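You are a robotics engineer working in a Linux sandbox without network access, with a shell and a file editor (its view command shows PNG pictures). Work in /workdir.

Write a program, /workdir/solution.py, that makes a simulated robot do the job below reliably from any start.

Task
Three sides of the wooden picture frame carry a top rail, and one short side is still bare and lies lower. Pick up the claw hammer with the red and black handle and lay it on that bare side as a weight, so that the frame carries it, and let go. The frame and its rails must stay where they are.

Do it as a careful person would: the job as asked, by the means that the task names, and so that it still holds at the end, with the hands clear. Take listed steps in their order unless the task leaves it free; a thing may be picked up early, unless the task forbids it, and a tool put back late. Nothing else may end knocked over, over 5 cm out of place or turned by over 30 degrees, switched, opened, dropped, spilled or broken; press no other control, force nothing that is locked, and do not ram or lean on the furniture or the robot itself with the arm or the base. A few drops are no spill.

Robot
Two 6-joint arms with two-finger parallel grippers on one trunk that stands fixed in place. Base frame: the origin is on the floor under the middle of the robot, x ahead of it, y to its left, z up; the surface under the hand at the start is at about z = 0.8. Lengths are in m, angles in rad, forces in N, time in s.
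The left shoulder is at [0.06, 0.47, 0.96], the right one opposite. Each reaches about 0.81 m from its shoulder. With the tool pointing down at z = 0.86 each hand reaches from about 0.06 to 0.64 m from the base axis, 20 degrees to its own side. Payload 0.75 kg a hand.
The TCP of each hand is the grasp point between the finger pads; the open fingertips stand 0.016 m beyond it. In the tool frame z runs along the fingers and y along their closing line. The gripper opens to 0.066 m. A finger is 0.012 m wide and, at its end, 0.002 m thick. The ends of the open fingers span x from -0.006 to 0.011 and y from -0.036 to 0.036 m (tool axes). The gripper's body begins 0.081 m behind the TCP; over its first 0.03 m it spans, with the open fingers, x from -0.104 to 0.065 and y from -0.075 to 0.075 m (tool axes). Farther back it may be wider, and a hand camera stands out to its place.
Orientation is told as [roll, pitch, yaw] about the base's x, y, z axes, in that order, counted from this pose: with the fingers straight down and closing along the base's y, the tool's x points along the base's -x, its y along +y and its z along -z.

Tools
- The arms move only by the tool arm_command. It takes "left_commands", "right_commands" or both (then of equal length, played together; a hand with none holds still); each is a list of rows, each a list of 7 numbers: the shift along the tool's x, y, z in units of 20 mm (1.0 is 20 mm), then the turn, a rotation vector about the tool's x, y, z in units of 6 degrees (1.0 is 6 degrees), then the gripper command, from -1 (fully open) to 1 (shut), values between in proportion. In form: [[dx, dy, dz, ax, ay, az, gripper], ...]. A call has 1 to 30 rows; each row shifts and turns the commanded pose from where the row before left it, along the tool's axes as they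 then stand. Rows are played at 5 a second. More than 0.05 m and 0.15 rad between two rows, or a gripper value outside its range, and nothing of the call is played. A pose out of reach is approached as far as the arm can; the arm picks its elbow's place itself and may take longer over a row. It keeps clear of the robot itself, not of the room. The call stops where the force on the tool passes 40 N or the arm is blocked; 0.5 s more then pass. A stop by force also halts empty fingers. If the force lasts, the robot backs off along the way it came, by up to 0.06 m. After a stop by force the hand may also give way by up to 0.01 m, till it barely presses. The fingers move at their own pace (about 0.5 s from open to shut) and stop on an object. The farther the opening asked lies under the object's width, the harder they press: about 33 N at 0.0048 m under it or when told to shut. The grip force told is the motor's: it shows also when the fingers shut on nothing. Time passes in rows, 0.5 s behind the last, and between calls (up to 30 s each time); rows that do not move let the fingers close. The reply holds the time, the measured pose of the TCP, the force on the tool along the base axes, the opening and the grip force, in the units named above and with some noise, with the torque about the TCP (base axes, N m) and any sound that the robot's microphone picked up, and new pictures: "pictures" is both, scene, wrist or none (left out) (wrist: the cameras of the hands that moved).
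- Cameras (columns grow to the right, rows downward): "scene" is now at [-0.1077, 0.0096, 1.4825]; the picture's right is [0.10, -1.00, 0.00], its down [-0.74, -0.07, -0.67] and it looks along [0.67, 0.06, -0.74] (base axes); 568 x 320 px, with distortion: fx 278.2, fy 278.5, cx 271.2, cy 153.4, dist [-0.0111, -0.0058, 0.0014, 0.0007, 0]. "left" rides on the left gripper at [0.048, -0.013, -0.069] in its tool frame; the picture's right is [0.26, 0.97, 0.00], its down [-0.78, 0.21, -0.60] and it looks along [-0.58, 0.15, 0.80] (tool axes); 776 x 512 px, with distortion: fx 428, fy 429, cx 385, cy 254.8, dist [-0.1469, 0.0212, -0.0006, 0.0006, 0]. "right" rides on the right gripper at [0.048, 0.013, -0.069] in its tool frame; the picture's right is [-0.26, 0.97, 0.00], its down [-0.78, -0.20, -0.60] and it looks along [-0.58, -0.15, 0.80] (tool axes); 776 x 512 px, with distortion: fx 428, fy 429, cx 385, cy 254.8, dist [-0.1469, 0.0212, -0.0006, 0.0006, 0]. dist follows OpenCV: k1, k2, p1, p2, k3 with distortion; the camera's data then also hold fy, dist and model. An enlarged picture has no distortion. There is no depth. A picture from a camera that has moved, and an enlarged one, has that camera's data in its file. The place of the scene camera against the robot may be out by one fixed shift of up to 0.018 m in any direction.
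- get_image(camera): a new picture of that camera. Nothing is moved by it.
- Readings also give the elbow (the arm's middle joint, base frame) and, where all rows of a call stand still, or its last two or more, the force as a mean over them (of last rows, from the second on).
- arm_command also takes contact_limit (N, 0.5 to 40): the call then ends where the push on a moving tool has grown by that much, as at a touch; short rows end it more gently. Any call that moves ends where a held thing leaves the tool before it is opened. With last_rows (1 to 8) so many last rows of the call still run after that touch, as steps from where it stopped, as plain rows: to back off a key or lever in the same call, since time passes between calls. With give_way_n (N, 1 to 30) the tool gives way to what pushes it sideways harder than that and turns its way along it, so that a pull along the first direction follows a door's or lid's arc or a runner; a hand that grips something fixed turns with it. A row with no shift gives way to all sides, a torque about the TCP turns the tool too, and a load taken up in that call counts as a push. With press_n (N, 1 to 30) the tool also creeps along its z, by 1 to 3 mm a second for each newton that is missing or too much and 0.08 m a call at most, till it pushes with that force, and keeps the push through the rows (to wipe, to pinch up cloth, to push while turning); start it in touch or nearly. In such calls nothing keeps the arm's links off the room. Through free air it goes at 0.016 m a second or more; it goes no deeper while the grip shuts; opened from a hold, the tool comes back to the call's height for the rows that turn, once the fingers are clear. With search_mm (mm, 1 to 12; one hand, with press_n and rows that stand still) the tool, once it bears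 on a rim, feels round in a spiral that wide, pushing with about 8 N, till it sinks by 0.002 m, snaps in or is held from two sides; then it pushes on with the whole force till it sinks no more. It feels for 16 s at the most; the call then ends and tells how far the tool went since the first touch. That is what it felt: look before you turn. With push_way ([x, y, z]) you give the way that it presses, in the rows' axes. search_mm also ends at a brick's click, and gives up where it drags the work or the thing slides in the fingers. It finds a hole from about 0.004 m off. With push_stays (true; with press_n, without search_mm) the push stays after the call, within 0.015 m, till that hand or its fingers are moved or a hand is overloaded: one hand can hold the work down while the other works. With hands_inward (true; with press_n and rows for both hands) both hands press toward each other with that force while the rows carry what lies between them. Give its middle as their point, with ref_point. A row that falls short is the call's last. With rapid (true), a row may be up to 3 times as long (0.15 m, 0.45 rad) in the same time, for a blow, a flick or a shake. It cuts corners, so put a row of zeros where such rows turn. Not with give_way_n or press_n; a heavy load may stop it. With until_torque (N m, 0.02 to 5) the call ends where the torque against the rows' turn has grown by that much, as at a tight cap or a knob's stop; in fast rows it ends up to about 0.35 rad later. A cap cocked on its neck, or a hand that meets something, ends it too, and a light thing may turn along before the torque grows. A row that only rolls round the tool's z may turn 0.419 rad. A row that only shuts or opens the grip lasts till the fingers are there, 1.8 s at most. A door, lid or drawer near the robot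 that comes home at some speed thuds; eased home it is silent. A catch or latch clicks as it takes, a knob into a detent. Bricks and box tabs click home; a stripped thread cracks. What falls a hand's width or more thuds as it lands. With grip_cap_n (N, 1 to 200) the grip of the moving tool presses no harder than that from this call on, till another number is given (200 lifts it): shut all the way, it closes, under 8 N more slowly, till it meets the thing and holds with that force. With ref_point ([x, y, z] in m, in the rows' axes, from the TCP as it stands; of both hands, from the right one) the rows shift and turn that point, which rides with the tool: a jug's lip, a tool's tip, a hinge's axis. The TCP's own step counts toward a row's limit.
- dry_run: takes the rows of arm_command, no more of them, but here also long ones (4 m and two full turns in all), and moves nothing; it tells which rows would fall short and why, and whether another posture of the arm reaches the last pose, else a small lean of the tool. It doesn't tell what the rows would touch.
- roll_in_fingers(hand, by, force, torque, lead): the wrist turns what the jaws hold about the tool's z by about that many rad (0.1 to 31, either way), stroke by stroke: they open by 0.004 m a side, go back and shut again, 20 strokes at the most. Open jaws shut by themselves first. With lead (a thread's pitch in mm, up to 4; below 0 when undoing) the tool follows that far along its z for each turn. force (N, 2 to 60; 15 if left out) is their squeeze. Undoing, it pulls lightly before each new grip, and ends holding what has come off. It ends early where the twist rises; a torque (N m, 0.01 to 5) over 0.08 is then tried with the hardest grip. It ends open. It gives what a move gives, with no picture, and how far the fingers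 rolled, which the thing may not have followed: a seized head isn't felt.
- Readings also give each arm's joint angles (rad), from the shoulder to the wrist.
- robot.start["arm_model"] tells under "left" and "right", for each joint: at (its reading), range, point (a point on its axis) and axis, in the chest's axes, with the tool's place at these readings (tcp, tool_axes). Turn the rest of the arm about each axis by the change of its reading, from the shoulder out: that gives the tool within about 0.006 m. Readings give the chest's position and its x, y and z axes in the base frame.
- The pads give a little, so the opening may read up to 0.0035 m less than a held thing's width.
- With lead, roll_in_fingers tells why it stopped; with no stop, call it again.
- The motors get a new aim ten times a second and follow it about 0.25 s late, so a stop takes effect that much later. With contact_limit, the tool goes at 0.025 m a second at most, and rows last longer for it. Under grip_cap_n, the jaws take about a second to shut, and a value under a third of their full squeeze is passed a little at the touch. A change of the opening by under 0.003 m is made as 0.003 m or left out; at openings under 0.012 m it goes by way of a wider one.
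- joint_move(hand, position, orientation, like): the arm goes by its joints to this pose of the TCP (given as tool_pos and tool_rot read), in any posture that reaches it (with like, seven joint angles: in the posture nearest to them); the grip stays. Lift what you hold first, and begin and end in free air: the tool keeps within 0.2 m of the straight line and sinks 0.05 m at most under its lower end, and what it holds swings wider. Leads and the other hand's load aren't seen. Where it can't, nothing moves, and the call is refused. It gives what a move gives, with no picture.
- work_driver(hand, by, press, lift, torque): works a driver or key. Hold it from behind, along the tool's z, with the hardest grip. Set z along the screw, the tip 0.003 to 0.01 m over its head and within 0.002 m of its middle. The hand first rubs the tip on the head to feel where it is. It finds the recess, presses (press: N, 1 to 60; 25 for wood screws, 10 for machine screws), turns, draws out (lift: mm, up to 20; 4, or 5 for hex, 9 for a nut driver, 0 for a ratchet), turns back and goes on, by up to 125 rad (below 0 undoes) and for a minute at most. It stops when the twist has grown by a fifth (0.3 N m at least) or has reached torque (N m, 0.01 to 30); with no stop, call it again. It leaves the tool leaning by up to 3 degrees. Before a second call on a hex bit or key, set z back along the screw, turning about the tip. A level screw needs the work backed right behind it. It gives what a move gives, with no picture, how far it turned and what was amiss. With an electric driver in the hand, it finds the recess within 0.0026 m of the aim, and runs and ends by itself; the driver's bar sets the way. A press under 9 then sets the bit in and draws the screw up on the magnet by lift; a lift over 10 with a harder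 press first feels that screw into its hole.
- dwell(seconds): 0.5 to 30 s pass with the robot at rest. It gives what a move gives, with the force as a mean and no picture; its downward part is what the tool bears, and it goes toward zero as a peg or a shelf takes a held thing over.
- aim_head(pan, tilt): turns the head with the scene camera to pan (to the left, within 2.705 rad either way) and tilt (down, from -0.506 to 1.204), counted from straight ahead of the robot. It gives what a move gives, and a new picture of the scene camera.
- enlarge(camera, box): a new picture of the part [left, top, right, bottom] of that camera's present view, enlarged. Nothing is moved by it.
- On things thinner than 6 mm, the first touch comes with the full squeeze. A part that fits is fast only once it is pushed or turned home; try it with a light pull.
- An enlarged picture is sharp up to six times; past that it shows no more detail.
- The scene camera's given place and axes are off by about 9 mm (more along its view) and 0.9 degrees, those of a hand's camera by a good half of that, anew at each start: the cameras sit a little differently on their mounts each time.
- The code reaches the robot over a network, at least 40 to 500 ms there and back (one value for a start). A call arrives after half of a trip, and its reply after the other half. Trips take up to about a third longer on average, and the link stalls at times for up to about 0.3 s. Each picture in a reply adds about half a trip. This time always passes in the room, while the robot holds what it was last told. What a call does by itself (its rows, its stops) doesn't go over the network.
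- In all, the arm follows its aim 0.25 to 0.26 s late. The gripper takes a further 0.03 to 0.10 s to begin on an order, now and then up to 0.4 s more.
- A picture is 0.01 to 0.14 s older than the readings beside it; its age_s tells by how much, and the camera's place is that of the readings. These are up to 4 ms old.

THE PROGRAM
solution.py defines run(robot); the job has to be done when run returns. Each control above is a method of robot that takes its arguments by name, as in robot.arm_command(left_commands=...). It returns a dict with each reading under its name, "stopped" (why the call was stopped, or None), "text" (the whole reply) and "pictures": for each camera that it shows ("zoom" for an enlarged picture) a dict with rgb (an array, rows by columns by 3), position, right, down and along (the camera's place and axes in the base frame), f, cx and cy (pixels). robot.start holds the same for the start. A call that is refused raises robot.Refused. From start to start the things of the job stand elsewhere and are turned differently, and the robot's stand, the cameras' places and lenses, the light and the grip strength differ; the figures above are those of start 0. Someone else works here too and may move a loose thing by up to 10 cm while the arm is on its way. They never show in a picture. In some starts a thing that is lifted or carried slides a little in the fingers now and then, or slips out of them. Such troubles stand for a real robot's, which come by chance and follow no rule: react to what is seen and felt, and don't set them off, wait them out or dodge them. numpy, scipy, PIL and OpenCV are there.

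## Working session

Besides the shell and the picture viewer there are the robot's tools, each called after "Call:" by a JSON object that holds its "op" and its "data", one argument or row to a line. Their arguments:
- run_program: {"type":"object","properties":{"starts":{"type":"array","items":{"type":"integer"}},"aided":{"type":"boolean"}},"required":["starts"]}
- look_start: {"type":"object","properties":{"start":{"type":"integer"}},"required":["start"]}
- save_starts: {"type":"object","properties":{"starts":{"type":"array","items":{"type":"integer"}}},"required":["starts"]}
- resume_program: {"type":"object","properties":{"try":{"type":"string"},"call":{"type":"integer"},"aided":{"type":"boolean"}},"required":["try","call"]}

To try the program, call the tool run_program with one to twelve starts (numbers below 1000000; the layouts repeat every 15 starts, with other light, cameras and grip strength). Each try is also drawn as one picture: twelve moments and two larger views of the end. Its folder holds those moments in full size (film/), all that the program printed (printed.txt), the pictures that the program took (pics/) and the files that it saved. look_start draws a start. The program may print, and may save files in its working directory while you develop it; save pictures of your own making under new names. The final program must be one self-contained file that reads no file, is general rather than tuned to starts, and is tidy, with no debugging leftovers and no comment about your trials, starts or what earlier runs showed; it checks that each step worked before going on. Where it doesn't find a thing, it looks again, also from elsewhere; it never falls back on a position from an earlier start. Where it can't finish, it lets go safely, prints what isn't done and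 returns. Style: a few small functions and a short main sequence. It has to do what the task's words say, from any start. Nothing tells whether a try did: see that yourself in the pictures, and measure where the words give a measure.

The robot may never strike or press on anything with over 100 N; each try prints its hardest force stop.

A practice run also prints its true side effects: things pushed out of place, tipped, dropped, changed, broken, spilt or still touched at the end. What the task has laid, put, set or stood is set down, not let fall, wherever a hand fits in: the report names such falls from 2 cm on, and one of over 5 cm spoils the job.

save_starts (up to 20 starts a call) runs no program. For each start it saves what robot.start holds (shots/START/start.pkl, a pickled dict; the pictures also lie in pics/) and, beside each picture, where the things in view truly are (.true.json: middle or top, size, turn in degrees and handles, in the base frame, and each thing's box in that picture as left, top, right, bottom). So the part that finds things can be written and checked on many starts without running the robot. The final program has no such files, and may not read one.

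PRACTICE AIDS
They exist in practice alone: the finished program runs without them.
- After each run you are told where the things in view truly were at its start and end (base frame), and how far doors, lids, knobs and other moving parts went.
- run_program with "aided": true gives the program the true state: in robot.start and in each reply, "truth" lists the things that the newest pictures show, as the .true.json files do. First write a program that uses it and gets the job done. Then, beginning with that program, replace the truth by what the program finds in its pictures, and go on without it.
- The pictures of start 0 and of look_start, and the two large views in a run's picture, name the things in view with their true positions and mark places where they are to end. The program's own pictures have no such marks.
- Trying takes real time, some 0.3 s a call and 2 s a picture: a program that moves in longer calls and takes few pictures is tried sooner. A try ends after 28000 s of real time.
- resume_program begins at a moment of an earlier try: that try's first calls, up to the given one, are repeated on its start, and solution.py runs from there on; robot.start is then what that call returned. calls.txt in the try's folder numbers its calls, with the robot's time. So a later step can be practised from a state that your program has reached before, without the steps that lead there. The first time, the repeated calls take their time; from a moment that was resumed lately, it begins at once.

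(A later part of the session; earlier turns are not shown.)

```bash
cd /workdir && cat make.sh && cat p1_vision.py
```

```text
#!/bin/bash
cd /workdir
cat p1_vision.py p2_world.py p3_arm.py p4_job.py > core.py
if [ "$1" = dev ]; then cat core.py dev.py > solution.py; else cp core.py solution.py; fi
python3 -m py_compile solution.py && wc -l solution.py
"""Lay the claw hammer on the bare short side of the picture frame.

Poses are 4 x 4 matrices in the base frame.
Hammer axes: origin on the shaft at the balance point, x toward the head, z up.
Frame axes: origin in the middle of the bare side's outer top edge, x across the frame, z up.
"""
import itertools

import cv2
import numpy as np
from scipy.optimize import least_squares
from scipy.spatial.transform import Rotation

BENCH_Z = 0.8
UP = np.array([0.0, 0.0, 1.0])

PLANK = 0.013
FRAME_LENGTH, FRAME_WIDTH, SIDE_WIDTH, RAIL_WIDTH = 0.582, 0.452, 0.107, 0.072

BUTT, COLLAR, NECK, CROWN = -0.258, -0.107, 0.038, 0.068
AXIS_HEIGHT, HEAD_SPAN = 0.013, 0.069
# Cross-sections along the handle: x, half width, half thickness.
SHAFT = np.array([[COLLAR, 0.0113, 0.0088], [-0.03, 0.0103, 0.0080], [NECK, 0.0115, 0.0088]])
GRIP = np.array([[BUTT, 0.0170, 0.0128], [-0.175, 0.0162, 0.0122], [COLLAR, 0.0132, 0.0105]])
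CHEEK = np.array([NECK, 0.020, 0.0135])
MIDDLE = np.array([(BUTT + CROWN) / 2, 0, 0])
EXTREMES = np.array([[BUTT, -0.017, 0], [BUTT, 0.017, 0], [NECK, HEAD_SPAN, 0], [CROWN, 0.03, 0], [CROWN, 0, 0],
                     [CROWN, -0.03, 0], [CROWN, -HEAD_SPAN, 0]])
FOOTPRINT = np.array([[x, y, 0] for x in np.linspace(BUTT, CROWN, 23) for y in np.linspace(-0.06, 0.06, 9)
                      if x > 0.02 or abs(y) < 0.035])
FRAME_CORNERS = np.array([[x, y * FRAME_WIDTH / 2, 0] for x in (0, FRAME_LENGTH) for y in (-1, 1)])

OPEN, SHUT = -1.0, 1.0
DOWN = np.diag([-1.0, 1.0, -1.0])
HAND, FULL_STRETCH, BODY_FRONT = 0.2, 0.606, 0.2
HAND_POINTS = np.array(list(itertools.product((-0.05, 0, 0.05), np.linspace(-0.08, 0.08, 9), np.linspace(-0.2, -0.06, 6))))
SHAFT_WIDTHS = (0.012, 0.03)
TOUCH_FORCE = 8.0
CARRY_Z = BENCH_Z + 0.068
HEAD_POSES = ((0.0, 0.9), (-0.35, 0.9), (0.35, 0.9), (0.0, 0.7))

# How far a fit may stray from its guess: shifts in m, then turns in rad.
FIXED = 1e-6
FLAT_SLACK = (0.02, 0.02, FIXED, FIXED, FIXED, 0.1)
HAND_SLACK = (0.02, 0.02, 0.008, FIXED, 0.04, 0.1)
HELD_SLACK = (0.02, 0.002, 0.003, FIXED, 0.1, 0.02)


# ---------------------------------------------------------------- geometry

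def pose(position, rotation=np.eye(3)):
    matrix = np.eye(4)
    matrix[:3, :3], matrix[:3, 3] = rotation, position
    return matrix


def flat_pose(position, yaw):
    return pose(position, Rotation.from_euler("z", yaw).as_matrix())


def yaw_of(matrix):
    return np.arctan2(matrix[1, 0], matrix[0, 0])


def wrap(angle):
    return (angle + np.pi) % (2 * np.pi) - np.pi


def apply(matrix, points):
    return np.asarray(points) @ matrix[:3, :3].T + matrix[:3, 3]


def nudged(matrix, change):
    """The pose after a shift and a turn (six numbers) in its own axes."""
    return matrix @ pose(change[:3], Rotation.from_rotvec(change[3:]).as_matrix())


def lifted(matrix, height):
    return pose(UP * height) @ matrix


def gap(a, b):
    return np.linalg.norm(a[:3, 3] - b[:3, 3])


# ---------------------------------------------------------------- pictures

class View:
    """A picture with its camera, and colour maps that are relative to the bench's colour."""

    def __init__(self, picture, correction=np.eye(4)):
        axes = np.stack([picture[key] for key in ("right", "down", "along")], axis=1)
        self.camera = correction @ pose(picture["position"], axes)
        self.focal = np.array([picture["f"], picture.get("fy", picture["f"])])
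        self.centre = np.array([picture["cx"], picture["cy"]])
        self.lens = picture.get("dist", np.zeros(5))
        rgb = np.log(cv2.GaussianBlur(np.asarray(picture["rgb"], np.float32), (0, 0), 0.7) + 8)
        self.size = np.array(rgb.shape[1::-1])
        bright = rgb[..., 1] >= np.percentile(rgb[..., 1], 65)
        red, pine, wood = np.moveaxis(rgb @ np.transpose([[1, -1.6, 0.6], [1, -1, 0], [2, 0, -1.5]]), -1, 0)
        maps = {"red": (red - np.percentile(red[bright], 35) - 0.09) / 0.2,
                "pine": (pine - np.percentile(pine[bright], 35)) / 0.1,
                "dark": (np.median(wood[bright]) - wood - 0.2) / 0.45}
        self.maps = {name: np.clip(values, 0, 1).astype(np.float32) for name, values in maps.items()}
        self.maps["light"] = rgb[..., 1]

    def project(self, points):
        """Pixels of points; those behind the camera or far outside the lens land off the picture."""
        local = apply(np.linalg.inv(self.camera), points)
        ray = np.clip(local[..., :2] / np.maximum(local[..., 2:], 1e-6), -2, 2)
        square = (ray ** 2).sum(-1, keepdims=True)
        k1, k2, p1, p2, k3 = self.lens
        bent = ray * (1 + square * (k1 + square * (k2 + square * k3)))
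        bent += 2 * ray * (ray @ [p2, p1])[..., None] + square * [p2, p1]
        return self.centre + self.focal * np.where(square < 2.5, bent, ray)

    def shows(self, pixels):
        return np.all((pixels >= 0) & (pixels <= self.size - 1), axis=-1)

    def sample(self, name, pixels, outside=None):
        grid = pixels.reshape(len(pixels), -1, 2).astype(np.float32)
        values = cv2.remap(self.maps[name], grid, None, cv2.INTER_LINEAR, borderMode=cv2.BORDER_REPLICATE)
        values = values.reshape(pixels.shape[:-1])
        return values if outside is None else np.where(self.shows(pixels), values, outside)

    def at(self, name, points, outside=0.5):
        return self.sample(name, self.project(points), outside)


def plane_grid(xs, ys, z, step):
    x, y = np.meshgrid(np.arange(xs[0], xs[1] + 1e-9, step), np.arange(ys[0], ys[1] + 1e-9, step), indexing="ij")
    return np.stack([x, y, np.full_like(x, z)], axis=-1)


def best_match(view, pattern, radius, grid, yaws):
    """Slide and turn a flat pattern over the picture as it lies on a grid: the best pose and its score."""
    step = grid[1, 0, 0] - grid[0, 0, 0]
    half = step * round(radius / step)
    cells = plane_grid((-half, half), (-half, half), 0, step)
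    layers = {name: view.at(name, grid).astype(np.float32) - 0.5 for name in view.maps}
    best = (-np.inf, None)
    for yaw in yaws:
        x, y, _ = np.moveaxis(apply(flat_pose([0, 0, 0], -yaw), cells), -1, 0)
        kernels = {}
        for name, weight, region in pattern(x, y):
            kernels[name] = kernels.get(name, 0) + weight * region / region.sum()
        score = sum(cv2.filter2D(layers[name], -1, kernel.astype(np.float32), borderType=cv2.BORDER_CONSTANT)
                    for name, kernel in kernels.items())
        cell = np.unravel_index(score.argmax(), score.shape)
        if score[cell] > best[0]:
            best = (score[cell], flat_pose(grid[cell], yaw))
    return best[1], best[0]


def find_edges(view, start, end, outward, names, reach):
    """Search across each piece of outline for its edge: pixel, normal, pixels per metre, and if it is there."""
    middle = (start + end) / 2
    a, b = view.project(start), view.project(end)
    normal = (b - a)[:, ::-1] * [1, -1]
    normal /= np.linalg.norm(normal, axis=1, keepdims=True) + 1e-9
    normal *= np.sign((normal * (view.project(middle + 1e-3 * outward) - view.project(middle))).sum(1))[:, None]
    scale = view.focal[0] / np.linalg.norm(middle - view.camera[:3, 3], axis=1)
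    pitch = np.maximum(reach * scale, 3.0) / 15
    along = np.stack([view.project(start + t * (end - start)) for t in np.linspace(0.05, 0.95, 9)], axis=1)
    pixels = along[:, :, None] + (np.arange(-21, 22)[:, None] * (pitch[:, None] * normal)[:, None])[:, None]
    profile = np.zeros((len(a), 43))
    for name in set(names):
        profile[names == name] = view.sample(name, pixels[names == name]).mean(1)
    drop = sum(profile[:, 6 - k:37 - k] - profile[:, 6 + k:37 + k] for k in range(1, 7)) / 6
    peak = (drop * (1 - 0.25 * np.linspace(-1, 1, 31) ** 2)).argmax(1)
    rows = np.arange(len(a))
    near = np.clip(drop - 0.7 * drop[rows, peak][:, None], 0, None) * (abs(np.arange(31) - peak[:, None]) < 6)
    shift = near @ np.arange(-15, 16) / (near.sum(1) + 1e-9) * pitch
    found = view.project(middle) + shift[:, None] * normal
    return found, normal, scale, view.shows(a) & view.shows(b) & view.shows(found) & (drop[rows, peak] > 0.2)


def fit_outline(view, outline, guess, slack, reaches):
    """Fit a thing's outline to the picture: its pose, and the parts of the outline that lie on an edge.

    slack tells how far the pose may plausibly be from the guess, along and about each of its axes.
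    """
    change = np.zeros(6)
    for reach in reaches:
        now = nudged(guess, change * slack)
        pieces = outline(apply(np.linalg.inv(now), view.camera[:3, 3]))
        parts, names, start, end, outward = (np.array(column) for column in zip(*pieces))
        found, normal, scale, seen = find_edges(
            view, apply(now, start), apply(now, end), outward @ now[:3, :3].T, names, reach)
        tolerance = np.maximum(0.5, scale * max(0.0004, reach / 8))

        def misses(trial):
            pixels = view.project(apply(nudged(guess, trial * slack), (start + end) / 2))
            return ((pixels - found) * normal).sum(1) / tolerance

        change = least_squares(lambda trial: np.r_[np.arcsinh(misses(trial)[seen]), trial], change, max_nfev=30).x
    return nudged(guess, change * slack), list(parts[seen & (abs(misses(change)) < 2.5)])


# ---------------------------------------------------------------- the hammer's and the frame's looks

def band(values, low, high):
    return (values >= low) & (values < high)


def hammer_pattern(x, y):
    shaft, grip, head = band(x, COLLAR, NECK), band(x, BUTT, COLLAR), band(x, NECK, CROWN)
    core, flanks = abs(y) < 0.009, band(abs(y), 0.026, 0.04)
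    return [("red", 1.0, shaft & core), ("red", -0.6, shaft & flanks), ("red", -0.2, grip & core),
            ("red", -0.2, head & core), ("dark", 0.4, grip & core), ("dark", -0.4, grip & flanks),
            ("dark", 0.2, head & (abs(y) < 0.05)), ("dark", -0.2, shaft & flanks)]


def rim_point(section, eye, turn):
    """A point round a cross-section, counted from the side that faces the eye."""
    angle = np.arctan2(eye[2] / section[2], eye[1] / section[1]) + turn
    return np.array([section[0], section[1] * np.cos(angle), section[2] * np.sin(angle)])


def hammer_outline(eye):
    """Pieces (part, map, start, end, outward) of the handle's outline as seen from a point."""
    pieces = []
    for part, name, shape, count in (("shaft", "red", SHAFT, 10), ("grip", "dark", GRIP, 6)):
        xs = np.linspace(shape[0, 0] + 0.006, shape[-1, 0] - 0.006, count + 1)
        sections = np.stack([xs, np.interp(xs, shape[:, 0], shape[:, 1]), np.interp(xs, shape[:, 0], shape[:, 2])], 1)
        for side in (-1, 1):
            line = [rim_point(s, eye, side * np.arccos(min(1, 1 / np.hypot(*(eye[1:] / s[1:]))))) for s in sections]
            pieces += [(part, name, a, b, a * [0, 1, 1]) for a, b in zip(line, line[1:])]
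    for part, name, section, turn, outward in (
            ("collar", "red", SHAFT[0] if eye[0] > COLLAR else GRIP[-1], 0, -1),
            ("neck", "red", SHAFT[-1] if eye[0] < NECK else CHEEK, 0, 1),
            ("butt", "dark", GRIP[0], 0 if eye[0] > BUTT else np.pi, -1)):
        line = [rim_point(section, eye, turn + t * 0.007 / section[1]) for t in (-1, -0.33, 0.33, 1)]
        pieces += [(part, name, a, b, np.array([outward, 0, 0])) for a, b in zip(line, line[1:])]
    return pieces


def frame_pattern(x, y):
    """The frame about its middle."""
    depth = np.minimum(FRAME_LENGTH / 2 - abs(x), FRAME_WIDTH / 2 - abs(y))
    return [("pine", 1.0, band(depth, 0, SIDE_WIDTH)), ("pine", -0.5, band(depth, -0.03, -0.005)),
            ("pine", -0.5, band(depth, SIDE_WIDTH + 0.005, SIDE_WIDTH + 0.04))]


def frame_outline(eye):
    """Pieces of the bare side's outer edge and of the frame's opening as seen from a point."""
    outer, inner, far = FRAME_WIDTH / 2, FRAME_WIDTH / 2 - SIDE_WIDTH, FRAME_LENGTH - SIDE_WIDTH
    edges = [("front", (0, -outer), (0, outer), (-1, 0)),
             ("near", (SIDE_WIDTH, -inner), (SIDE_WIDTH, inner), (1, 0)),
             ("far", (far, -inner), (far, inner), (-1, 0)),
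             ("left", (SIDE_WIDTH, inner), (far, inner), (0, -1)),
             ("right", (SIDE_WIDTH, -inner), (far, -inner), (0, 1))]
    pieces = []
    for part, a, b, outward in edges:
        z = -PLANK if (eye[:2] - a) @ outward > 0 else 0
        line = np.linspace([*a, z], [*b, z], 21)[1::2]
        pieces += [(part, "pine", p, q, np.array([*outward, 0])) for p, q in zip(line, line[1:])]
    return pieces
```

```bash
cd /workdir && cat p2_world.py
```

```text
# ---------------------------------------------------------------- where things lie

def ground(frame, points):
    """The height of bench, frame or rail under points."""
    across, along, _ = apply(np.linalg.inv(frame), points).T
    depth = np.minimum(FRAME_WIDTH / 2 - abs(along), np.minimum(across, FRAME_LENGTH - across))
    return BENCH_Z + PLANK * band(depth, 0, SIDE_WIDTH) + PLANK * (band(depth, 0, RAIL_WIDTH) & (depth < across))


def at_rest(hammer, frame):
    """The hammer's pose with the height and slope at which it rests on what lies under it."""
    level = flat_pose(hammer[:3, 3], yaw_of(hammer))
    xs = np.linspace(BUTT, CROWN, 34)
    zs = ground(frame, apply(level, np.outer(xs, [1, 0, 0])))
    zs += np.where(band(xs, COLLAR, NECK), SHAFT[1, 2], AXIS_HEIGHT)
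    back, front = (pair.ravel() for pair in np.meshgrid(np.flatnonzero(xs < 0), np.flatnonzero(xs > 0)))
    slopes = (zs[front] - zs[back]) / (xs[front] - xs[back])
    heights = zs[back] - slopes * xs[back]
    level[2, 3] = heights.max()
    return nudged(level, [0, 0, 0, 0, -slopes[heights.argmax()], 0])


def lies_well(hammer, frame, margin):
    """Whether the hammer is on the bare side, with at least this margin to the rails."""
    local = np.linalg.inv(frame) @ hammer
    across, along, _ = apply(local, EXTREMES).T
    side = FRAME_WIDTH / 2 - abs(along)
    clear = np.maximum(side - RAIL_WIDTH, (side - across) / np.sqrt(2)).min()
    head, middle = apply(local, [[NECK, 0, 0], MIDDLE])[:, 0]
    return clear > margin and 0.025 < head < SIDE_WIDTH - 0.025 and 0.012 + margin < middle < RAIL_WIDTH


def places_on(frame):
    """The two ways to lie between the rails: aslant, since their mitres leave most room at the outer edge."""
    return [frame @ flat_pose([0.064, side * (FRAME_WIDTH / 2 - RAIL_WIDTH - 0.015), AXIS_HEIGHT],
                              side * np.radians(78)) @ pose([-CROWN, 0, 0]) for side in (1, -1)]


def places_beside(frame):
    """Places on the bench next to the frame, where one arm can leave the hammer for the other."""
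    return [frame @ flat_pose([across, -side * (FRAME_WIDTH / 2 + CROWN + 0.025), AXIS_HEIGHT - PLANK], side * np.pi / 2)
            for side in (1, -1) for across in (0.06, 0.11, 0.16)]


# ---------------------------------------------------------------- finding things

class Mishap(Exception):
    """A step didn't work; the job goes on from a fresh look."""


def fit_hammer(view, guess, slack, reaches, least=6):
    """The hammer's pose, if an end and at least so many pieces of the handle's sides lie on edges; else None."""
    fitted, parts = fit_outline(view, hammer_outline, guess, np.array(slack), reaches)
    sides = parts.count("shaft") + parts.count("grip")
    return fitted if least <= sides < len(parts) else None


def search_hammer(view, around, radius, yaws):
    """The best match for the hammer within a square about a point, or None."""
    x, y, z = around
    grid = plane_grid((x - radius - 0.3, x + radius + 0.3), (y - radius - 0.3, y + radius + 0.3), z, 0.005)
    hammer, score = best_match(view, hammer_pattern, 0.27, grid, yaws)
    return hammer if score > 0.6 else None


def fit_frame(view, guess, slack):
    fitted, parts = fit_outline(view, frame_outline, guess, np.array(slack), (0.035, 0.018, 0.008, 0.005))
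    return fitted if len(parts) >= 20 and len(set(parts)) >= 3 else None


def search_frame(view, yaws):
    grid = plane_grid((0.1, 1.0), (-0.8, 0.8), BENCH_Z + PLANK, 0.008)
    middle, score = best_match(view, frame_pattern, 0.41, grid, yaws)
    return middle @ pose([-FRAME_LENGTH / 2, 0, 0]) if score > 0.2 else None


def streakiness(view, frame):
    """How much the brightness changes across a short side: a rail's edge shows as a dark line."""
    light = view.at("light", apply(frame, plane_grid((0.015, 0.09), (-0.1, 0.1), 0, 0.002)))
    return np.ptp(np.median(light, axis=1))


class Head:
    """The scene camera, and where it last saw the frame and the hammer."""

    def __init__(self, robot):
        self.robot, self.correction = robot, np.eye(4)
        self.view = self.frame = self.hammer = None

    def zoom(self, points):
        pixels = self.view.project(points)
        box = np.clip([pixels.min(0) - 20, pixels.max(0) + 20], [[0, 0], [40, 40]], [self.view.size - 40, self.view.size])
        reply = self.robot.enlarge(camera="scene", box=[int(edge) for edge in box.ravel()])
        return View(reply["pictures"]["zoom"], self.correction)

    def correct(self, change):
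        self.correction, self.view.camera = change @ self.correction, change @ self.view.camera
        self.frame, self.hammer = change @ self.frame, None if self.hammer is None else change @ self.hammer

    def find_frame(self):
        """Find the frame. The first sight tells its bare side, and levels the camera by it."""
        first = self.frame is None
        yaws = np.radians(np.arange(-90, 90, 3)) if first else yaw_of(self.frame) + np.radians(np.arange(-30, 31, 3))
        frame = search_frame(self.view, yaws)
        if frame is None:
            return False
        close = self.zoom(apply(frame, FRAME_CORNERS))
        frame = fit_frame(close, frame, [0.02] * 5 + [0.05] if first else [0.02, 0.02, FIXED, FIXED, FIXED, 0.05])
        if frame is None:
            return False
        self.frame = frame
        if first:
            self.frame = min(frame, frame @ flat_pose([FRAME_LENGTH, 0, 0], np.pi), key=lambda end: streakiness(close, end))
            eye = close.camera[:3, 3]
            self.correct(pose(eye, Rotation.align_vectors([UP], [frame[:3, 2]])[0].as_matrix()) @ pose(-eye))
            self.correct(pose(UP * (BENCH_Z + PLANK - self.frame[2, 3])))
        return True

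    def find_hammer(self):
        hammer = search_hammer(self.view, [0.4, 0, BENCH_Z + AXIS_HEIGHT], 0.45, np.radians(np.arange(0, 360, 4)))
        close = None if hammer is None else self.zoom(apply(hammer, EXTREMES))
        for reaches in ((0.02, 0.01), (0.01, 0.005), (0.005, 0.004)):
            if hammer is None:
                return False
            hammer = fit_hammer(close, at_rest(hammer, self.frame), FLAT_SLACK, reaches, 14)
        self.hammer = hammer
        return hammer is not None

    def survey(self):
        for pan, tilt in HEAD_POSES:
            self.view = View(self.robot.aim_head(pan=pan, tilt=tilt)["pictures"]["scene"], self.correction)
            if self.find_frame() and self.find_hammer():
                return
        raise Mishap("the frame or the hammer isn't in sight")

    def track(self, guess):
        """The hammer in a hand, at the height and slope of the guess; None where the arm hides it."""
        close = self.zoom(apply(guess, EXTREMES))
        return fit_hammer(close, guess, FLAT_SLACK, (0.025, 0.012, 0.006, 0.004), 12)

    def clutter(self, points):
        """The share of points that have some other thing than the hammer on the bench under them."""
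        below = points * [1, 1, 0] + UP * BENCH_Z
        x, y, _ = apply(np.linalg.inv(self.hammer), below).T
        own = band(x, BUTT - 0.02, CROWN + 0.02) & (abs(y) < np.where(x > 0, HEAD_SPAN + 0.02, 0.04))
        taken = np.maximum(self.view.at("dark", below), self.view.at("red", below)) > 0.7
        return np.mean(taken & ~own & (below[:, 0] > BODY_FRONT))
```

```bash
cd /workdir && cat p3_arm.py p4_job.py
```

```text
# ---------------------------------------------------------------- arms

class Arm:
    """One arm. Moves start from the measured pose, so each one also makes up for the soft joints' lag."""

    def __init__(self, robot, side):
        self.robot, self.side, self.grip = robot, side, OPEN
        self.shoulder = np.add(robot.start["chest position"], robot.start["arm_model"][side]["point"][1])
        self.read(robot.start)

    def read(self, reply):
        turn = Rotation.from_euler("xyz", reply[self.side + "_tool_rot"]).as_matrix()
        self.tool = pose(reply[self.side + "_tool_pos"], turn @ DOWN)
        self.width = reply[self.side + "_width"]

    def view(self):
        return View(self.robot.get_image(camera=self.side)["pictures"][self.side])

    def wrist(self, tool):
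        """The wrist from the shoulder, the arm's azimuth, and the hand's twist against it."""
        wrist = apply(tool, [0, 0, -HAND]) - self.shoulder
        azimuth = np.arctan2(wrist[1], wrist[0])
        return wrist, azimuth, wrap(yaw_of(tool) + np.pi - azimuth)

    def strain(self, tool):
        """The arm's stretch in a pose, with a surcharge where its wrist is near a limit or straight."""
        wrist, azimuth, twist = self.wrist(tool)
        stretch = np.linalg.norm(wrist)
        slope = np.arcsin(wrist[2] / stretch) - np.arccos(min(1, stretch / FULL_STRETCH))
        forearm = [np.cos(slope) * np.cos(azimuth), np.cos(slope) * np.sin(azimuth), np.sin(slope)]
        bend = np.arccos(np.clip(tool[:3, 2] @ forearm, -1, 1))
        return max(stretch, 0.45) + max(0, abs(twist) - 2.7) + max(0, 0.4 - bend) + max(0, 0.18 - stretch)

    def path(self, start, goal, stride, pivot=np.zeros(3)):
        """Poses up to the goal: a point of the tool goes straight, and the hand turns the way the wrist can."""
        turn = sum(self.wrist(goal)[1:]) - sum(self.wrist(start)[1:])
        rest = Rotation.from_matrix((np.linalg.inv(flat_pose([0, 0, 0], turn) @ start) @ goal)[:3, :3]).as_rotvec()
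        a, b = apply(start, pivot), apply(goal, pivot)
        count = 1 + int(max(np.linalg.norm(b - a), 0.25 * (abs(turn) + np.linalg.norm(rest))) / stride)
        return [flat_pose(a + t * (b - a), t * turn) @ nudged(pose([0, 0, 0], start[:3, :3]), [0, 0, 0, *t * rest])
                @ pose(-pivot) for t in np.arange(1, count + 1) / count]

    def play(self, steps, **options):
        """Play relative steps, and tell why they were stopped, if they were."""
        rows = [[*map(float, step[:3, 3] / 0.02),
                 *map(float, Rotation.from_matrix(step[:3, :3]).as_rotvec() / np.radians(6)), self.grip] for step in steps]
        for first in range(0, len(rows), 30):
            reply = self.robot.arm_command(**{self.side + "_commands": rows[first:first + 30]}, **options)
            self.read(reply)
            if reply["stopped"]:
                return reply["stopped"]
        return None

    def steps(self, goal, stride):
        poses = [self.tool, *self.path(self.tool, goal, stride)]
        return [np.linalg.inv(a) @ b for a, b in zip(poses, poses[1:])]

    def move(self, goal, stride=0.012):
        stopped = self.play(self.steps(goal, stride) + [np.eye(4)])
        if self.grip == SHUT and self.width < SHAFT_WIDTHS[0]:
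            raise Mishap("the hammer slipped out of the fingers")
        if stopped:
            raise Mishap(f"the {self.side} arm was {stopped}")

    def reach(self, goal, tolerance, stride=0.012):
        for _ in range(6):
            self.move(goal, stride)
            if gap(self.tool, goal) < tolerance:
                break

    def touch_down(self, depth):
        """Sink until the hand or its load bears on something, and tell whether it did."""
        return self.play(self.steps(lifted(self.tool, -depth), 0.003), contact_limit=TOUCH_FORCE) is not None

    def set_grip(self, value):
        """Work the fingers over a few rows, so that they neither knock nor flick what lies between them."""
        self.grip = value
        self.play([np.eye(4)] * 4)

    def park(self):
        goal = pose(self.shoulder * [1, 1.17, 1] + [0.22, 0, 0.16], DOWN)
        if gap(self.tool, goal) > 0.05:
            self.move(goal, 0.03)


# ---------------------------------------------------------------- planning

def grasp_pose(facing, lean):
    """The tool in hammer axes: pads astride the balance point, leaning toward the head (1) or the butt (-1)."""
    turn = Rotation.from_euler("yz", [np.pi - lean, 0 if facing > 0 else np.pi])
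    return pose([0, 0, 0], turn.as_matrix()) @ pose([0, 0, -0.01])


def carry_path(arm, hammer, place, grasp):
    """The hammer's poses on its way to above a place: level, turning about its middle, clear of the robot."""
    start, goal = (flat_pose([*end[:2, 3], CARRY_Z], yaw_of(end)) @ grasp for end in (hammer, place))
    hold = np.linalg.inv(grasp)
    path = [tool @ hold for tool in (start, *arm.path(start, goal, 0.045, apply(hold, MIDDLE)))]
    return [pose([max(0, BODY_FRONT - apply(step, EXTREMES)[:, 0].min()), 0, 0]) @ step for step in path]


def easiest_move(arms, head, hammer, places):
    """The cost, arm, grasp and place of the easiest way to take the hammer to one of the places."""
    moves = []
    for arm, facing, lean, place in itertools.product(arms, (1, -1), (0.1, 0.3, 0.49), places):
        grasp = grasp_pose(facing, lean)
        path = [hammer, *carry_path(arm, hammer, place, grasp)]
        crowding = head.clutter(apply(hammer @ grasp, HAND_POINTS)) + 3 * head.clutter(apply(place, FOOTPRINT))
        cost = max(arm.strain(step @ grasp) for step in path) + 0.3 * crowding + 0.0005 * len(path) - 0.005 * lean
        moves.append((cost, arm, grasp, place))
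    return min(moves, key=lambda move: move[0])


def plan(arms, head):
    """The next move: onto the frame if an arm gets there at ease, else to a place where the other takes over."""
    goals = places_on(head.frame)
    moves = [easiest_move(arms, head, head.hammer, goals)]
    for stop in places_beside(head.frame):
        cost, *move = easiest_move(arms, head, head.hammer, [stop])
        if cost < moves[0][0]:
            moves.append((max(cost, easiest_move(arms, head, stop, goals)[0]) + 0.02 + 0.01 * cost, *move))
    return min(moves, key=lambda move: move[0])[1:]


# ---------------------------------------------------------------- handling

class Load:
    """The hammer in a hand, which that hand's camera watches for sliding."""

    def __init__(self, arm, hammer, frame):
        self.arm = arm
        self.sight = self.look(np.linalg.inv(arm.tool) @ hammer, HAND_SLACK)
        self.hold = np.linalg.inv(arm.tool) @ at_rest(arm.tool @ self.sight, frame)

    def look(self, guess, slack):
        hammer = fit_hammer(self.arm.view(), self.arm.tool @ guess, slack, (0.012, 0.006, 0.003, 0.002))
        return guess if hammer is None else np.linalg.inv(self.arm.tool) @ hammer

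    def watch(self):
        sight = self.look(self.sight, HELD_SLACK)
        self.hold, self.sight = self.hold @ np.linalg.inv(self.sight) @ sight, sight

    def hammer(self):
        return self.arm.tool @ self.hold

    def locate(self, head, guess):
        """Let the scene camera tell where the hammer is; False if it can't."""
        seen = head.track(guess)
        if seen is not None:
            self.hold = np.linalg.inv(self.arm.tool) @ seen
        return seen is not None

    def move(self, hammer, tolerance=np.inf):
        self.arm.reach(hammer @ np.linalg.inv(self.hold), tolerance)


def anchor(arm, head):
    """Take out the scene camera's offset against the arms, by a look at the frame with a hand's camera."""
    arm.reach(head.frame @ pose([0, 0, 0.24], DOWN), 0.02, 0.03)
    view = arm.view()
    frame = search_frame(view, yaw_of(head.frame) + np.radians(np.arange(-10, 11, 2)))
    frame = None if frame is None else fit_frame(view, frame, [0.03] * 3 + [0.1] * 3)
    if frame is not None:
        eye = view.camera[:3, 3]
        head.correct(pose((eye - apply(head.frame @ np.linalg.inv(frame), eye)) * [1, 1, 0]))


def sight_hammer(view, expected, frame):
    """The hammer in a hand camera's picture, near where it is expected."""
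    hammer = search_hammer(view, expected[:3, 3], 0.05, yaw_of(expected) + np.radians(np.arange(-20, 21, 2)))
    if hammer is not None:
        hammer = fit_hammer(view, at_rest(hammer, frame), HAND_SLACK, (0.02, 0.01, 0.005, 0.003))
    return hammer


def check_unmoved(hammer, expected, limit):
    if hammer is None or gap(hammer, expected) > limit or abs(wrap(yaw_of(hammer) - yaw_of(expected))) > 0.2:
        raise Mishap("the hammer isn't where it was seen")
    return hammer


def pick_up(arm, head, grasp):
    facing = np.sign(grasp[0, 2])
    arm.reach(head.hammer @ pose([-0.085 * facing, 0, 0.125]) @ grasp_pose(facing, 0.05), 0.02, 0.03)
    hammer = check_unmoved(sight_hammer(arm.view(), head.hammer, head.frame), head.hammer, 0.04)
    arm.reach(lifted(hammer @ grasp, 0.05), 0.01)
    hammer = check_unmoved(fit_hammer(arm.view(), hammer, HAND_SLACK, (0.02, 0.01, 0.005, 0.003)), hammer, 0.025)
    for height in (0.038, 0.027, 0.017):
        arm.move(lifted(hammer @ grasp, height), 0.006)
    arm.touch_down(arm.tool[2, 3] - (hammer @ grasp)[2, 3] + 0.02)
    if gap(arm.tool, hammer @ grasp) > 0.018:
        raise Mishap("the fingers didn't come down astride the shaft")
    arm.set_grip(SHUT)
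    if not SHAFT_WIDTHS[0] < arm.width < SHAFT_WIDTHS[1]:
        raise Mishap("the fingers didn't close on the shaft")
    return Load(arm, nudged(hammer, [0, (np.linalg.inv(hammer) @ arm.tool)[1, 3], 0, 0, 0, 0]), head.frame)


def carry(load, place):
    path = carry_path(load.arm, load.hammer(), place, np.linalg.inv(load.hold))
    load.move(path[0], 0.008)
    for number, step in enumerate(path[1:]):
        if number % 2 == 0:
            load.watch()
        load.move(step)


def set_down(load, head, place):
    """Steer the hammer onto its place, and try again if it comes down too near a rail."""
    on_frame = lies_well(place, head.frame, 0)
    for _ in range(3):
        for height in (CARRY_Z - place[2, 3], 0.03, 0.02):
            load.watch()
            load.locate(head, load.hammer())
            load.move(lifted(place, height), 0.004)
        if not load.arm.touch_down(0.05):
            raise Mishap("the hammer didn't come to rest on anything")
        load.locate(head, at_rest(load.hammer(), head.frame))
        if not on_frame or lies_well(load.hammer(), head.frame, 0.005):
            return
        load.move(lifted(load.hammer(), 0.03), 0.008)
    load.arm.touch_down(0.05)


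def let_go(arm):
    """Open the hand, never in the air, and take it straight up."""
    if arm.grip == SHUT:
        for opening in (-0.1, OPEN):
            arm.set_grip(opening)
    arm.play(arm.steps(lifted(arm.tool, max(0, BENCH_Z + 0.15 - arm.tool[2, 3])), 0.01))


def shift_hammer(arm, head, grasp, place):
    try:
        load = pick_up(arm, head, grasp)
        carry(load, place)
        set_down(load, head, place)
    except Mishap:
        if arm.grip == SHUT and arm.width > SHAFT_WIDTHS[0]:
            arm.touch_down(arm.tool[2, 3] - BENCH_Z + 0.02)
        raise
    finally:
        let_go(arm)


def run(robot):
    arms, head = [Arm(robot, side) for side in ("left", "right")], Head(robot)
    anchored = False
    for _ in range(12):
        try:
            for arm in arms:
                arm.park()
            head.survey()
            if lies_well(head.hammer, head.frame, 0.001):
                print("Done: the hammer lies on the frame's bare side.")
                return
            if not anchored:
                arm = min(arms, key=lambda arm: np.linalg.norm(arm.shoulder - head.frame[:3, 3]))
                anchor(arm, head)
                arm.park()
                anchored = True
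            arm, grasp, place = plan(arms, head)
            shift_hammer(arm, head, grasp, place)
        except (Mishap, robot.Refused) as mishap:
            print(f"Looking again: {mishap}.")
    print("Not done: the hammer doesn't lie on the frame's bare side.")
```

```bash
cd /workdir && cat dev.py show.py kin.py t_plan.py exp5.py; ls; ls runs
```

```text
# ================================================================ development only
import pickle, time
np.set_printoptions(precision=1, suppress=True, linewidth=220)
LOG = []
import builtins
LINES = []
def print(*a):
    LINES.append(' '.join(str(x) for x in a))
TRUTH = {}

def _true_hammer():
    t = TRUTH.get('claw hammer')
    if not t: return None
    return flat_pose(t['centre'], np.radians(t['yaw'])) @ pose([0.095, -0.0035, 0])

def _true_frame():
    t = TRUTH.get('frame front side')
    return t and flat_pose(t['top'], np.radians(t['yaw'] + 90)) @ pose([-0.040, 0, 0])

def _fmt(T):
    if T is None: return 'None'
    return '(%.0f %.0f %.0f y%.1f p%.1f)' % (*(T[:3, 3] * 1000), np.degrees(yaw_of(T)), np.degrees(np.arcsin(T[2, 0])))

def _th():
    t = TRUTH.get('claw hammer')
    return 'TRUE %s tilt %s z%s' % (_fmt(_true_hammer()), t['tilt'], t['foot_top_z']) if t else ''

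class Spy:
    def __init__(self, robot):
        self._r = robot; self.start = robot.start; self.Refused = robot.Refused; self.n = 0; self.last = robot.start
        self.note(robot.start)
    def note(self, reply):
        for t in reply.get('truth') or []: TRUTH[t['name']] = t
    def __getattr__(self, name):
        def call(**k):
            r = getattr(self._r, name)(**k); self.n += 1; self.note(r)
            if r.get('pictures'):
                for c, p in r['pictures'].items():
                    LOG.append(dict(n=self.n, cam=c, pic=p, truth=dict(TRUTH), tool={s: (self.last[s + '_tool_pos'], self.last[s + '_tool_rot']) for s in ('left', 'right')}))
            if 'left_tool_pos' in r: self.last = r
            if name == 'arm_command':
                s = 'left' if 'left_commands' in k else 'right'
                print('   #%d t%.0f %s %dr %s p' % (self.n, r['time'], s[0], len(k[s + '_commands']), 'CL' if 'contact_limit' in k else ''), np.array(r[s + '_tool_pos']) * 1000, 'F', np.array(r[s + '_contact_force']), 'w%.1f g%.0f' % (r[s + '_width'] * 1000, r[s + '_grip_force']), _th(), ('STOP ' + r['stopped']) if r['stopped'] else '',
                      [l for l in r['text'].split('\n') if 'sound' in l.lower() or 'heard' in l.lower()] or '')
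            return r
        return call

def _wrap(owner, name, show):
    f = getattr(owner, name) if owner else globals()[name]
    def g(*a, **k):
        out = f(*a, **k); print(name, show(out, *a)); return out
    if owner: setattr(owner, name, g)
    else: globals()[name] = g

def _fo(out, view, outline, guess, slack, reaches):
    parts = [str(p) for p in out[1]]
    if LOG: LOG[-1].setdefault('fits', []).append((outline.__name__, view.camera, guess, out[0]))
    return '%s %s -> %s %s' % (outline.__name__[:5], _fmt(guess), _fmt(out[0]), {p: parts.count(p) for p in dict.fromkeys(parts)})
_wrap(None, 'fit_outline', _fo)
_wrap(None, 'best_match', lambda out, *a: '%s %.2f' % (_fmt(out[0]), out[1]))
_wrap(None, 'anchor', lambda out, arm, head: 'frame %s true %s' % (_fmt(head.frame), _fmt(_true_frame())))
_wrap(Head, 'survey', lambda out, h: 'frame %s true %s hammer %s %s' % (_fmt(h.frame), _fmt(_true_frame()), _fmt(h.hammer), _th()))
_wrap(None, 'plan', lambda out, arms, head: '%s facing %d lean %.2f to %s strain %.3f %.3f' % (out[0].side, np.sign(out[1][0, 2]), np.arccos(-out[1][2, 2]), _fmt(out[2]), out[0].strain(head.hammer @ out[1]), out[0].strain(out[2] @ out[1])))
_wrap(Load, 'watch', lambda out, l: 'hammer %s sight %s %s' % (_fmt(l.hammer()), np.r_[l.sight[:3, 3] * 1000, np.degrees(np.arcsin(l.sight[2, 0]))], _th()))
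_wrap(Load, 'locate', lambda out, l, *a: '%s hammer %s %s' % (out, _fmt(l.hammer()), _th()))
_move = Arm.move
def _m(self, goal, stride=0.012):
    _move(self, goal, stride)
    print('      err', (self.tool - goal)[:3, 3] * 1000, np.degrees(Rotation.from_matrix(self.tool[:3, :3] @ goal[:3, :3].T).as_rotvec()), 'D %.3f' % np.linalg.norm(self.wrist(self.tool)[0]))
Arm.move = _m
_run = run
def run(robot):
    try:
        _run(Spy(robot))
    finally:
        builtins.print('\n'.join(l for l in LINES if l.startswith(('Looking','Done','Not done','plan'))))
        pickle.dump(LOG, open('log.pkl', 'wb'))
        H, F = _true_hammer(), _true_frame()
        if H is not None and F is not None:
            local = np.linalg.inv(F) @ H
            a, b, _ = apply(local, EXTREMES).T; side = FRAME_WIDTH / 2 - abs(b)
            print('FINAL', _fmt(local), 'clear', np.maximum(side - RAIL_WIDTH, (side - a) / np.sqrt(2)) * 1000, _th())
            builtins.print(LINES[-1])
        open('trace.txt', 'w').write('\n'.join(LINES) + '\n')
import sys,pickle,glob
exec(open('core.py').read())
def load(run): return pickle.load(open(glob.glob(f'runs/{run}*')[0]+'/log.pkl','rb')) if '_start' not in run else pickle.load(open(f'runs/{run}/log.pkl','rb'))
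def render(e,w=620,mapname=None,gain=1.4,fits=None):
    p=e['pic']; k=w/p['rgb'].shape[1]; v=View(p)
    src=np.clip(p['rgb'][:,:,::-1]*gain,0,255).astype(np.uint8) if not mapname else cv2.cvtColor((np.clip(v.maps[mapname],0,1)*255).astype(np.uint8),cv2.COLOR_GRAY2BGR)
    im=cv2.resize(src,None,fx=k,fy=k,interpolation=cv2.INTER_AREA if k<1 else cv2.INTER_CUBIC)
    for name,cam,guess,T in (fits or e.get('fits',[]))[-1:]:
        v.camera=cam
        for part,n,a,b,o in globals()[name](apply(np.linalg.inv(T),cam[:3,3])):
            u=(v.project(apply(T,[a,a+0.6*(b-a)]))+0.5)*k-0.5
            if v.shows(u/k).all(): cv2.line(im,tuple((u[0]*16).astype(int)),tuple((u[1]*16).astype(int)),(0,255,0),1,cv2.LINE_AA,4)
    cv2.putText(im,str(e['n']),(5,18),0,0.6,(0,255,255),2)
    out=np.zeros((int(w*0.66),w,3),np.uint8); h=min(len(im),len(out)); out[:h,:im.shape[1]]=im[:h,:w]; return out
def sheet(ims,cols=3,name='tmp/a.png'):
    while len(ims)%cols: ims.append(ims[0]*0)
    cv2.imwrite(name,np.vstack([np.hstack(ims[i:i+cols]) for i in range(0,len(ims),cols)]))
if __name__=='__main__':
    L=load(sys.argv[1]); ims=[]
    for a in sys.argv[2:]:
        n,_,m=a.partition(':')
        ims+=[render(e,520,m or None) for e in L if e['n']==int(n)]
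    sheet(ims)
import numpy as np
from scipy.spatial.transform import Rotation as Rot
def fk(m,q,chest=np.array([0,0,0.96])):
    R=np.eye(3); t=np.zeros(3); J=[]
    for pt,ax,a,qq in zip(m['point'],m['axis'],m['at'],q):
        ax=np.array(ax); pt=np.array(pt)
        J.append((R@ax,R@pt+t+chest))
        Ri=Rot.from_rotvec(ax*(qq-a)).as_matrix()
        t=R@(pt-Ri@pt)+t; R=R@Ri
    p=R@np.array(m['tcp'])+t+chest; Rt=R@np.array(m['tool_axes']).T
    Jm=np.array([np.r_[np.cross(ax,p-pt),ax] for ax,pt in J]).T
    return p,Rt,Jm
def ik(m,p,R,q):
    q=np.array(q,float)
    for i in range(100):
        p0,Ra,J=fk(m,q); e=np.r_[p-p0,Rot.from_matrix(R@Ra.T).as_rotvec()]
        q+=J.T@np.linalg.solve(J@J.T+1e-5*np.eye(6),e)
        if np.linalg.norm(e)<1e-6: break
    return q
import pickle,time
exec(open('core.py').read())
class R: pass
for i in (0,1,2,3,4,6,7,9,10,11,12,13):
    L=pickle.load(open(f'runs/005_start{i}/log.pkl','rb')); Tr={t['name']:t for t in L['truth']}
    r=R(); r.start=pickle.load(open(f'shots/{i}/start.pkl','rb'))
    arms=[Arm(r,s) for s in ('left','right')]; h=Head(r); h.view=View(L['scene'])
    t=Tr['claw hammer']; h.hammer=flat_pose(t['centre'], np.radians(t['yaw'])) @ pose([0.095, -0.0035, 0])
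    t=Tr['frame front side']; h.frame=flat_pose(t['top'], np.radians(t['yaw'] + 90)) @ pose([-0.040, 0, 0])
    H=search_hammer(h.view,[0.4,0,0.813],0.45,np.radians(np.arange(0,360,4)))
    h.view.camera=pose((h.hammer-H)[:3,3])@h.view.camera
    t0=time.time()
    for k in range(3):
        arm,g,p=plan(arms,h)
        print(i,arm.side,int(np.sign(g[0,2])),'%.2f'%np.arccos(-g[2,2]),p[:2,3].round(3),'%.0f'%np.degrees(yaw_of(p)),'strain %.3f %.3f'%(arm.strain(h.hammer@g),arm.strain(p@g)),'max %.3f'%max(arm.strain(s@g) for s in carry_path(arm,h.hammer,p,g)),'clutter %.3f %.3f'%(h.clutter(apply(h.hammer@g,HAND_POINTS)),h.clutter(apply(p,FOOTPRINT))),'t %.1f'%(time.time()-t0))
        if lies_well(p,h.frame,0.01): break
        h.hammer=p

np.set_printoptions(precision=1, suppress=True, linewidth=220)
def run(robot):
    robot.start.setdefault('arm_model', {'right': {'point': [0, [0.06, -0.47, 0]]}})
    arm = Arm(robot, 'right'); arm.grip = SHUT
    R0 = arm.tool.copy(); last = {}
    real = robot.arm_command
    class P:
        def arm_command(self, **k):
            r = real(**k)
            print(len(k['right_commands']), np.array(r['right_tool_pos']) * 1000, 'q', (np.array(r['right_joint angles'])[[1, 3, 5]] * 1000), 'F', np.array(r['right_contact_force']), 'T', r['right_torque'], (r['stopped'] or '')[:90])
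            return r
    arm.robot = P()
    def rel(v, n=1):
        return arm.play([pose(R0[:3, :3].T @ np.array(v) / n)] * n)
    for i in range(12): rel([0, 0, 0.01])
    print('inward')
    for i in range(4): rel([-0.006, -0.005, 0])
    print('outward')
    for i in range(4): rel([0.006, 0.005, 0])
    print('down'); rel([0, 0, -0.02], 4); rel([0, 0, -0.02], 4); rel([0, 0, -0.02], 4)
    print('up slow'); rel([0, 0, 0.03], 8); rel([0, 0, 0.04], 10)
    print('inward fast'); rel([-0.036, -0.03, 0], 4)
    print('outward'); rel([0.036, 0.03, 0], 8)
    print('down'); rel([0, 0, -0.06], 8)
    print('up fast'); rel([0, 0, 0.06], 5)
__pycache__
core.py
dev.py
exp1.py
exp2.py
exp3.py
exp4.py
exp5.py
kin.py
lib0.py
make.sh
p1_vision.py
p2_world.py
p3_arm.py
p4_job.py
pics
runs
shots
show.py
solution.py
start0
t_bare.py
t_cal.py
t_cal2.py
t_feat.py
t_plan.py
t_vis.py
t_wf.py
tmp
viz.py
002_start0
003_start5
004_start1
004_start2
004_start3
005_start0
005_start1
005_start10
005_start11
005_start12
005_start13
005_start2
005_start3
005_start4
005_start6
005_start7
005_start9
006_start1
006_start2
007_start0
007_start1
007_start3
008_start3
```

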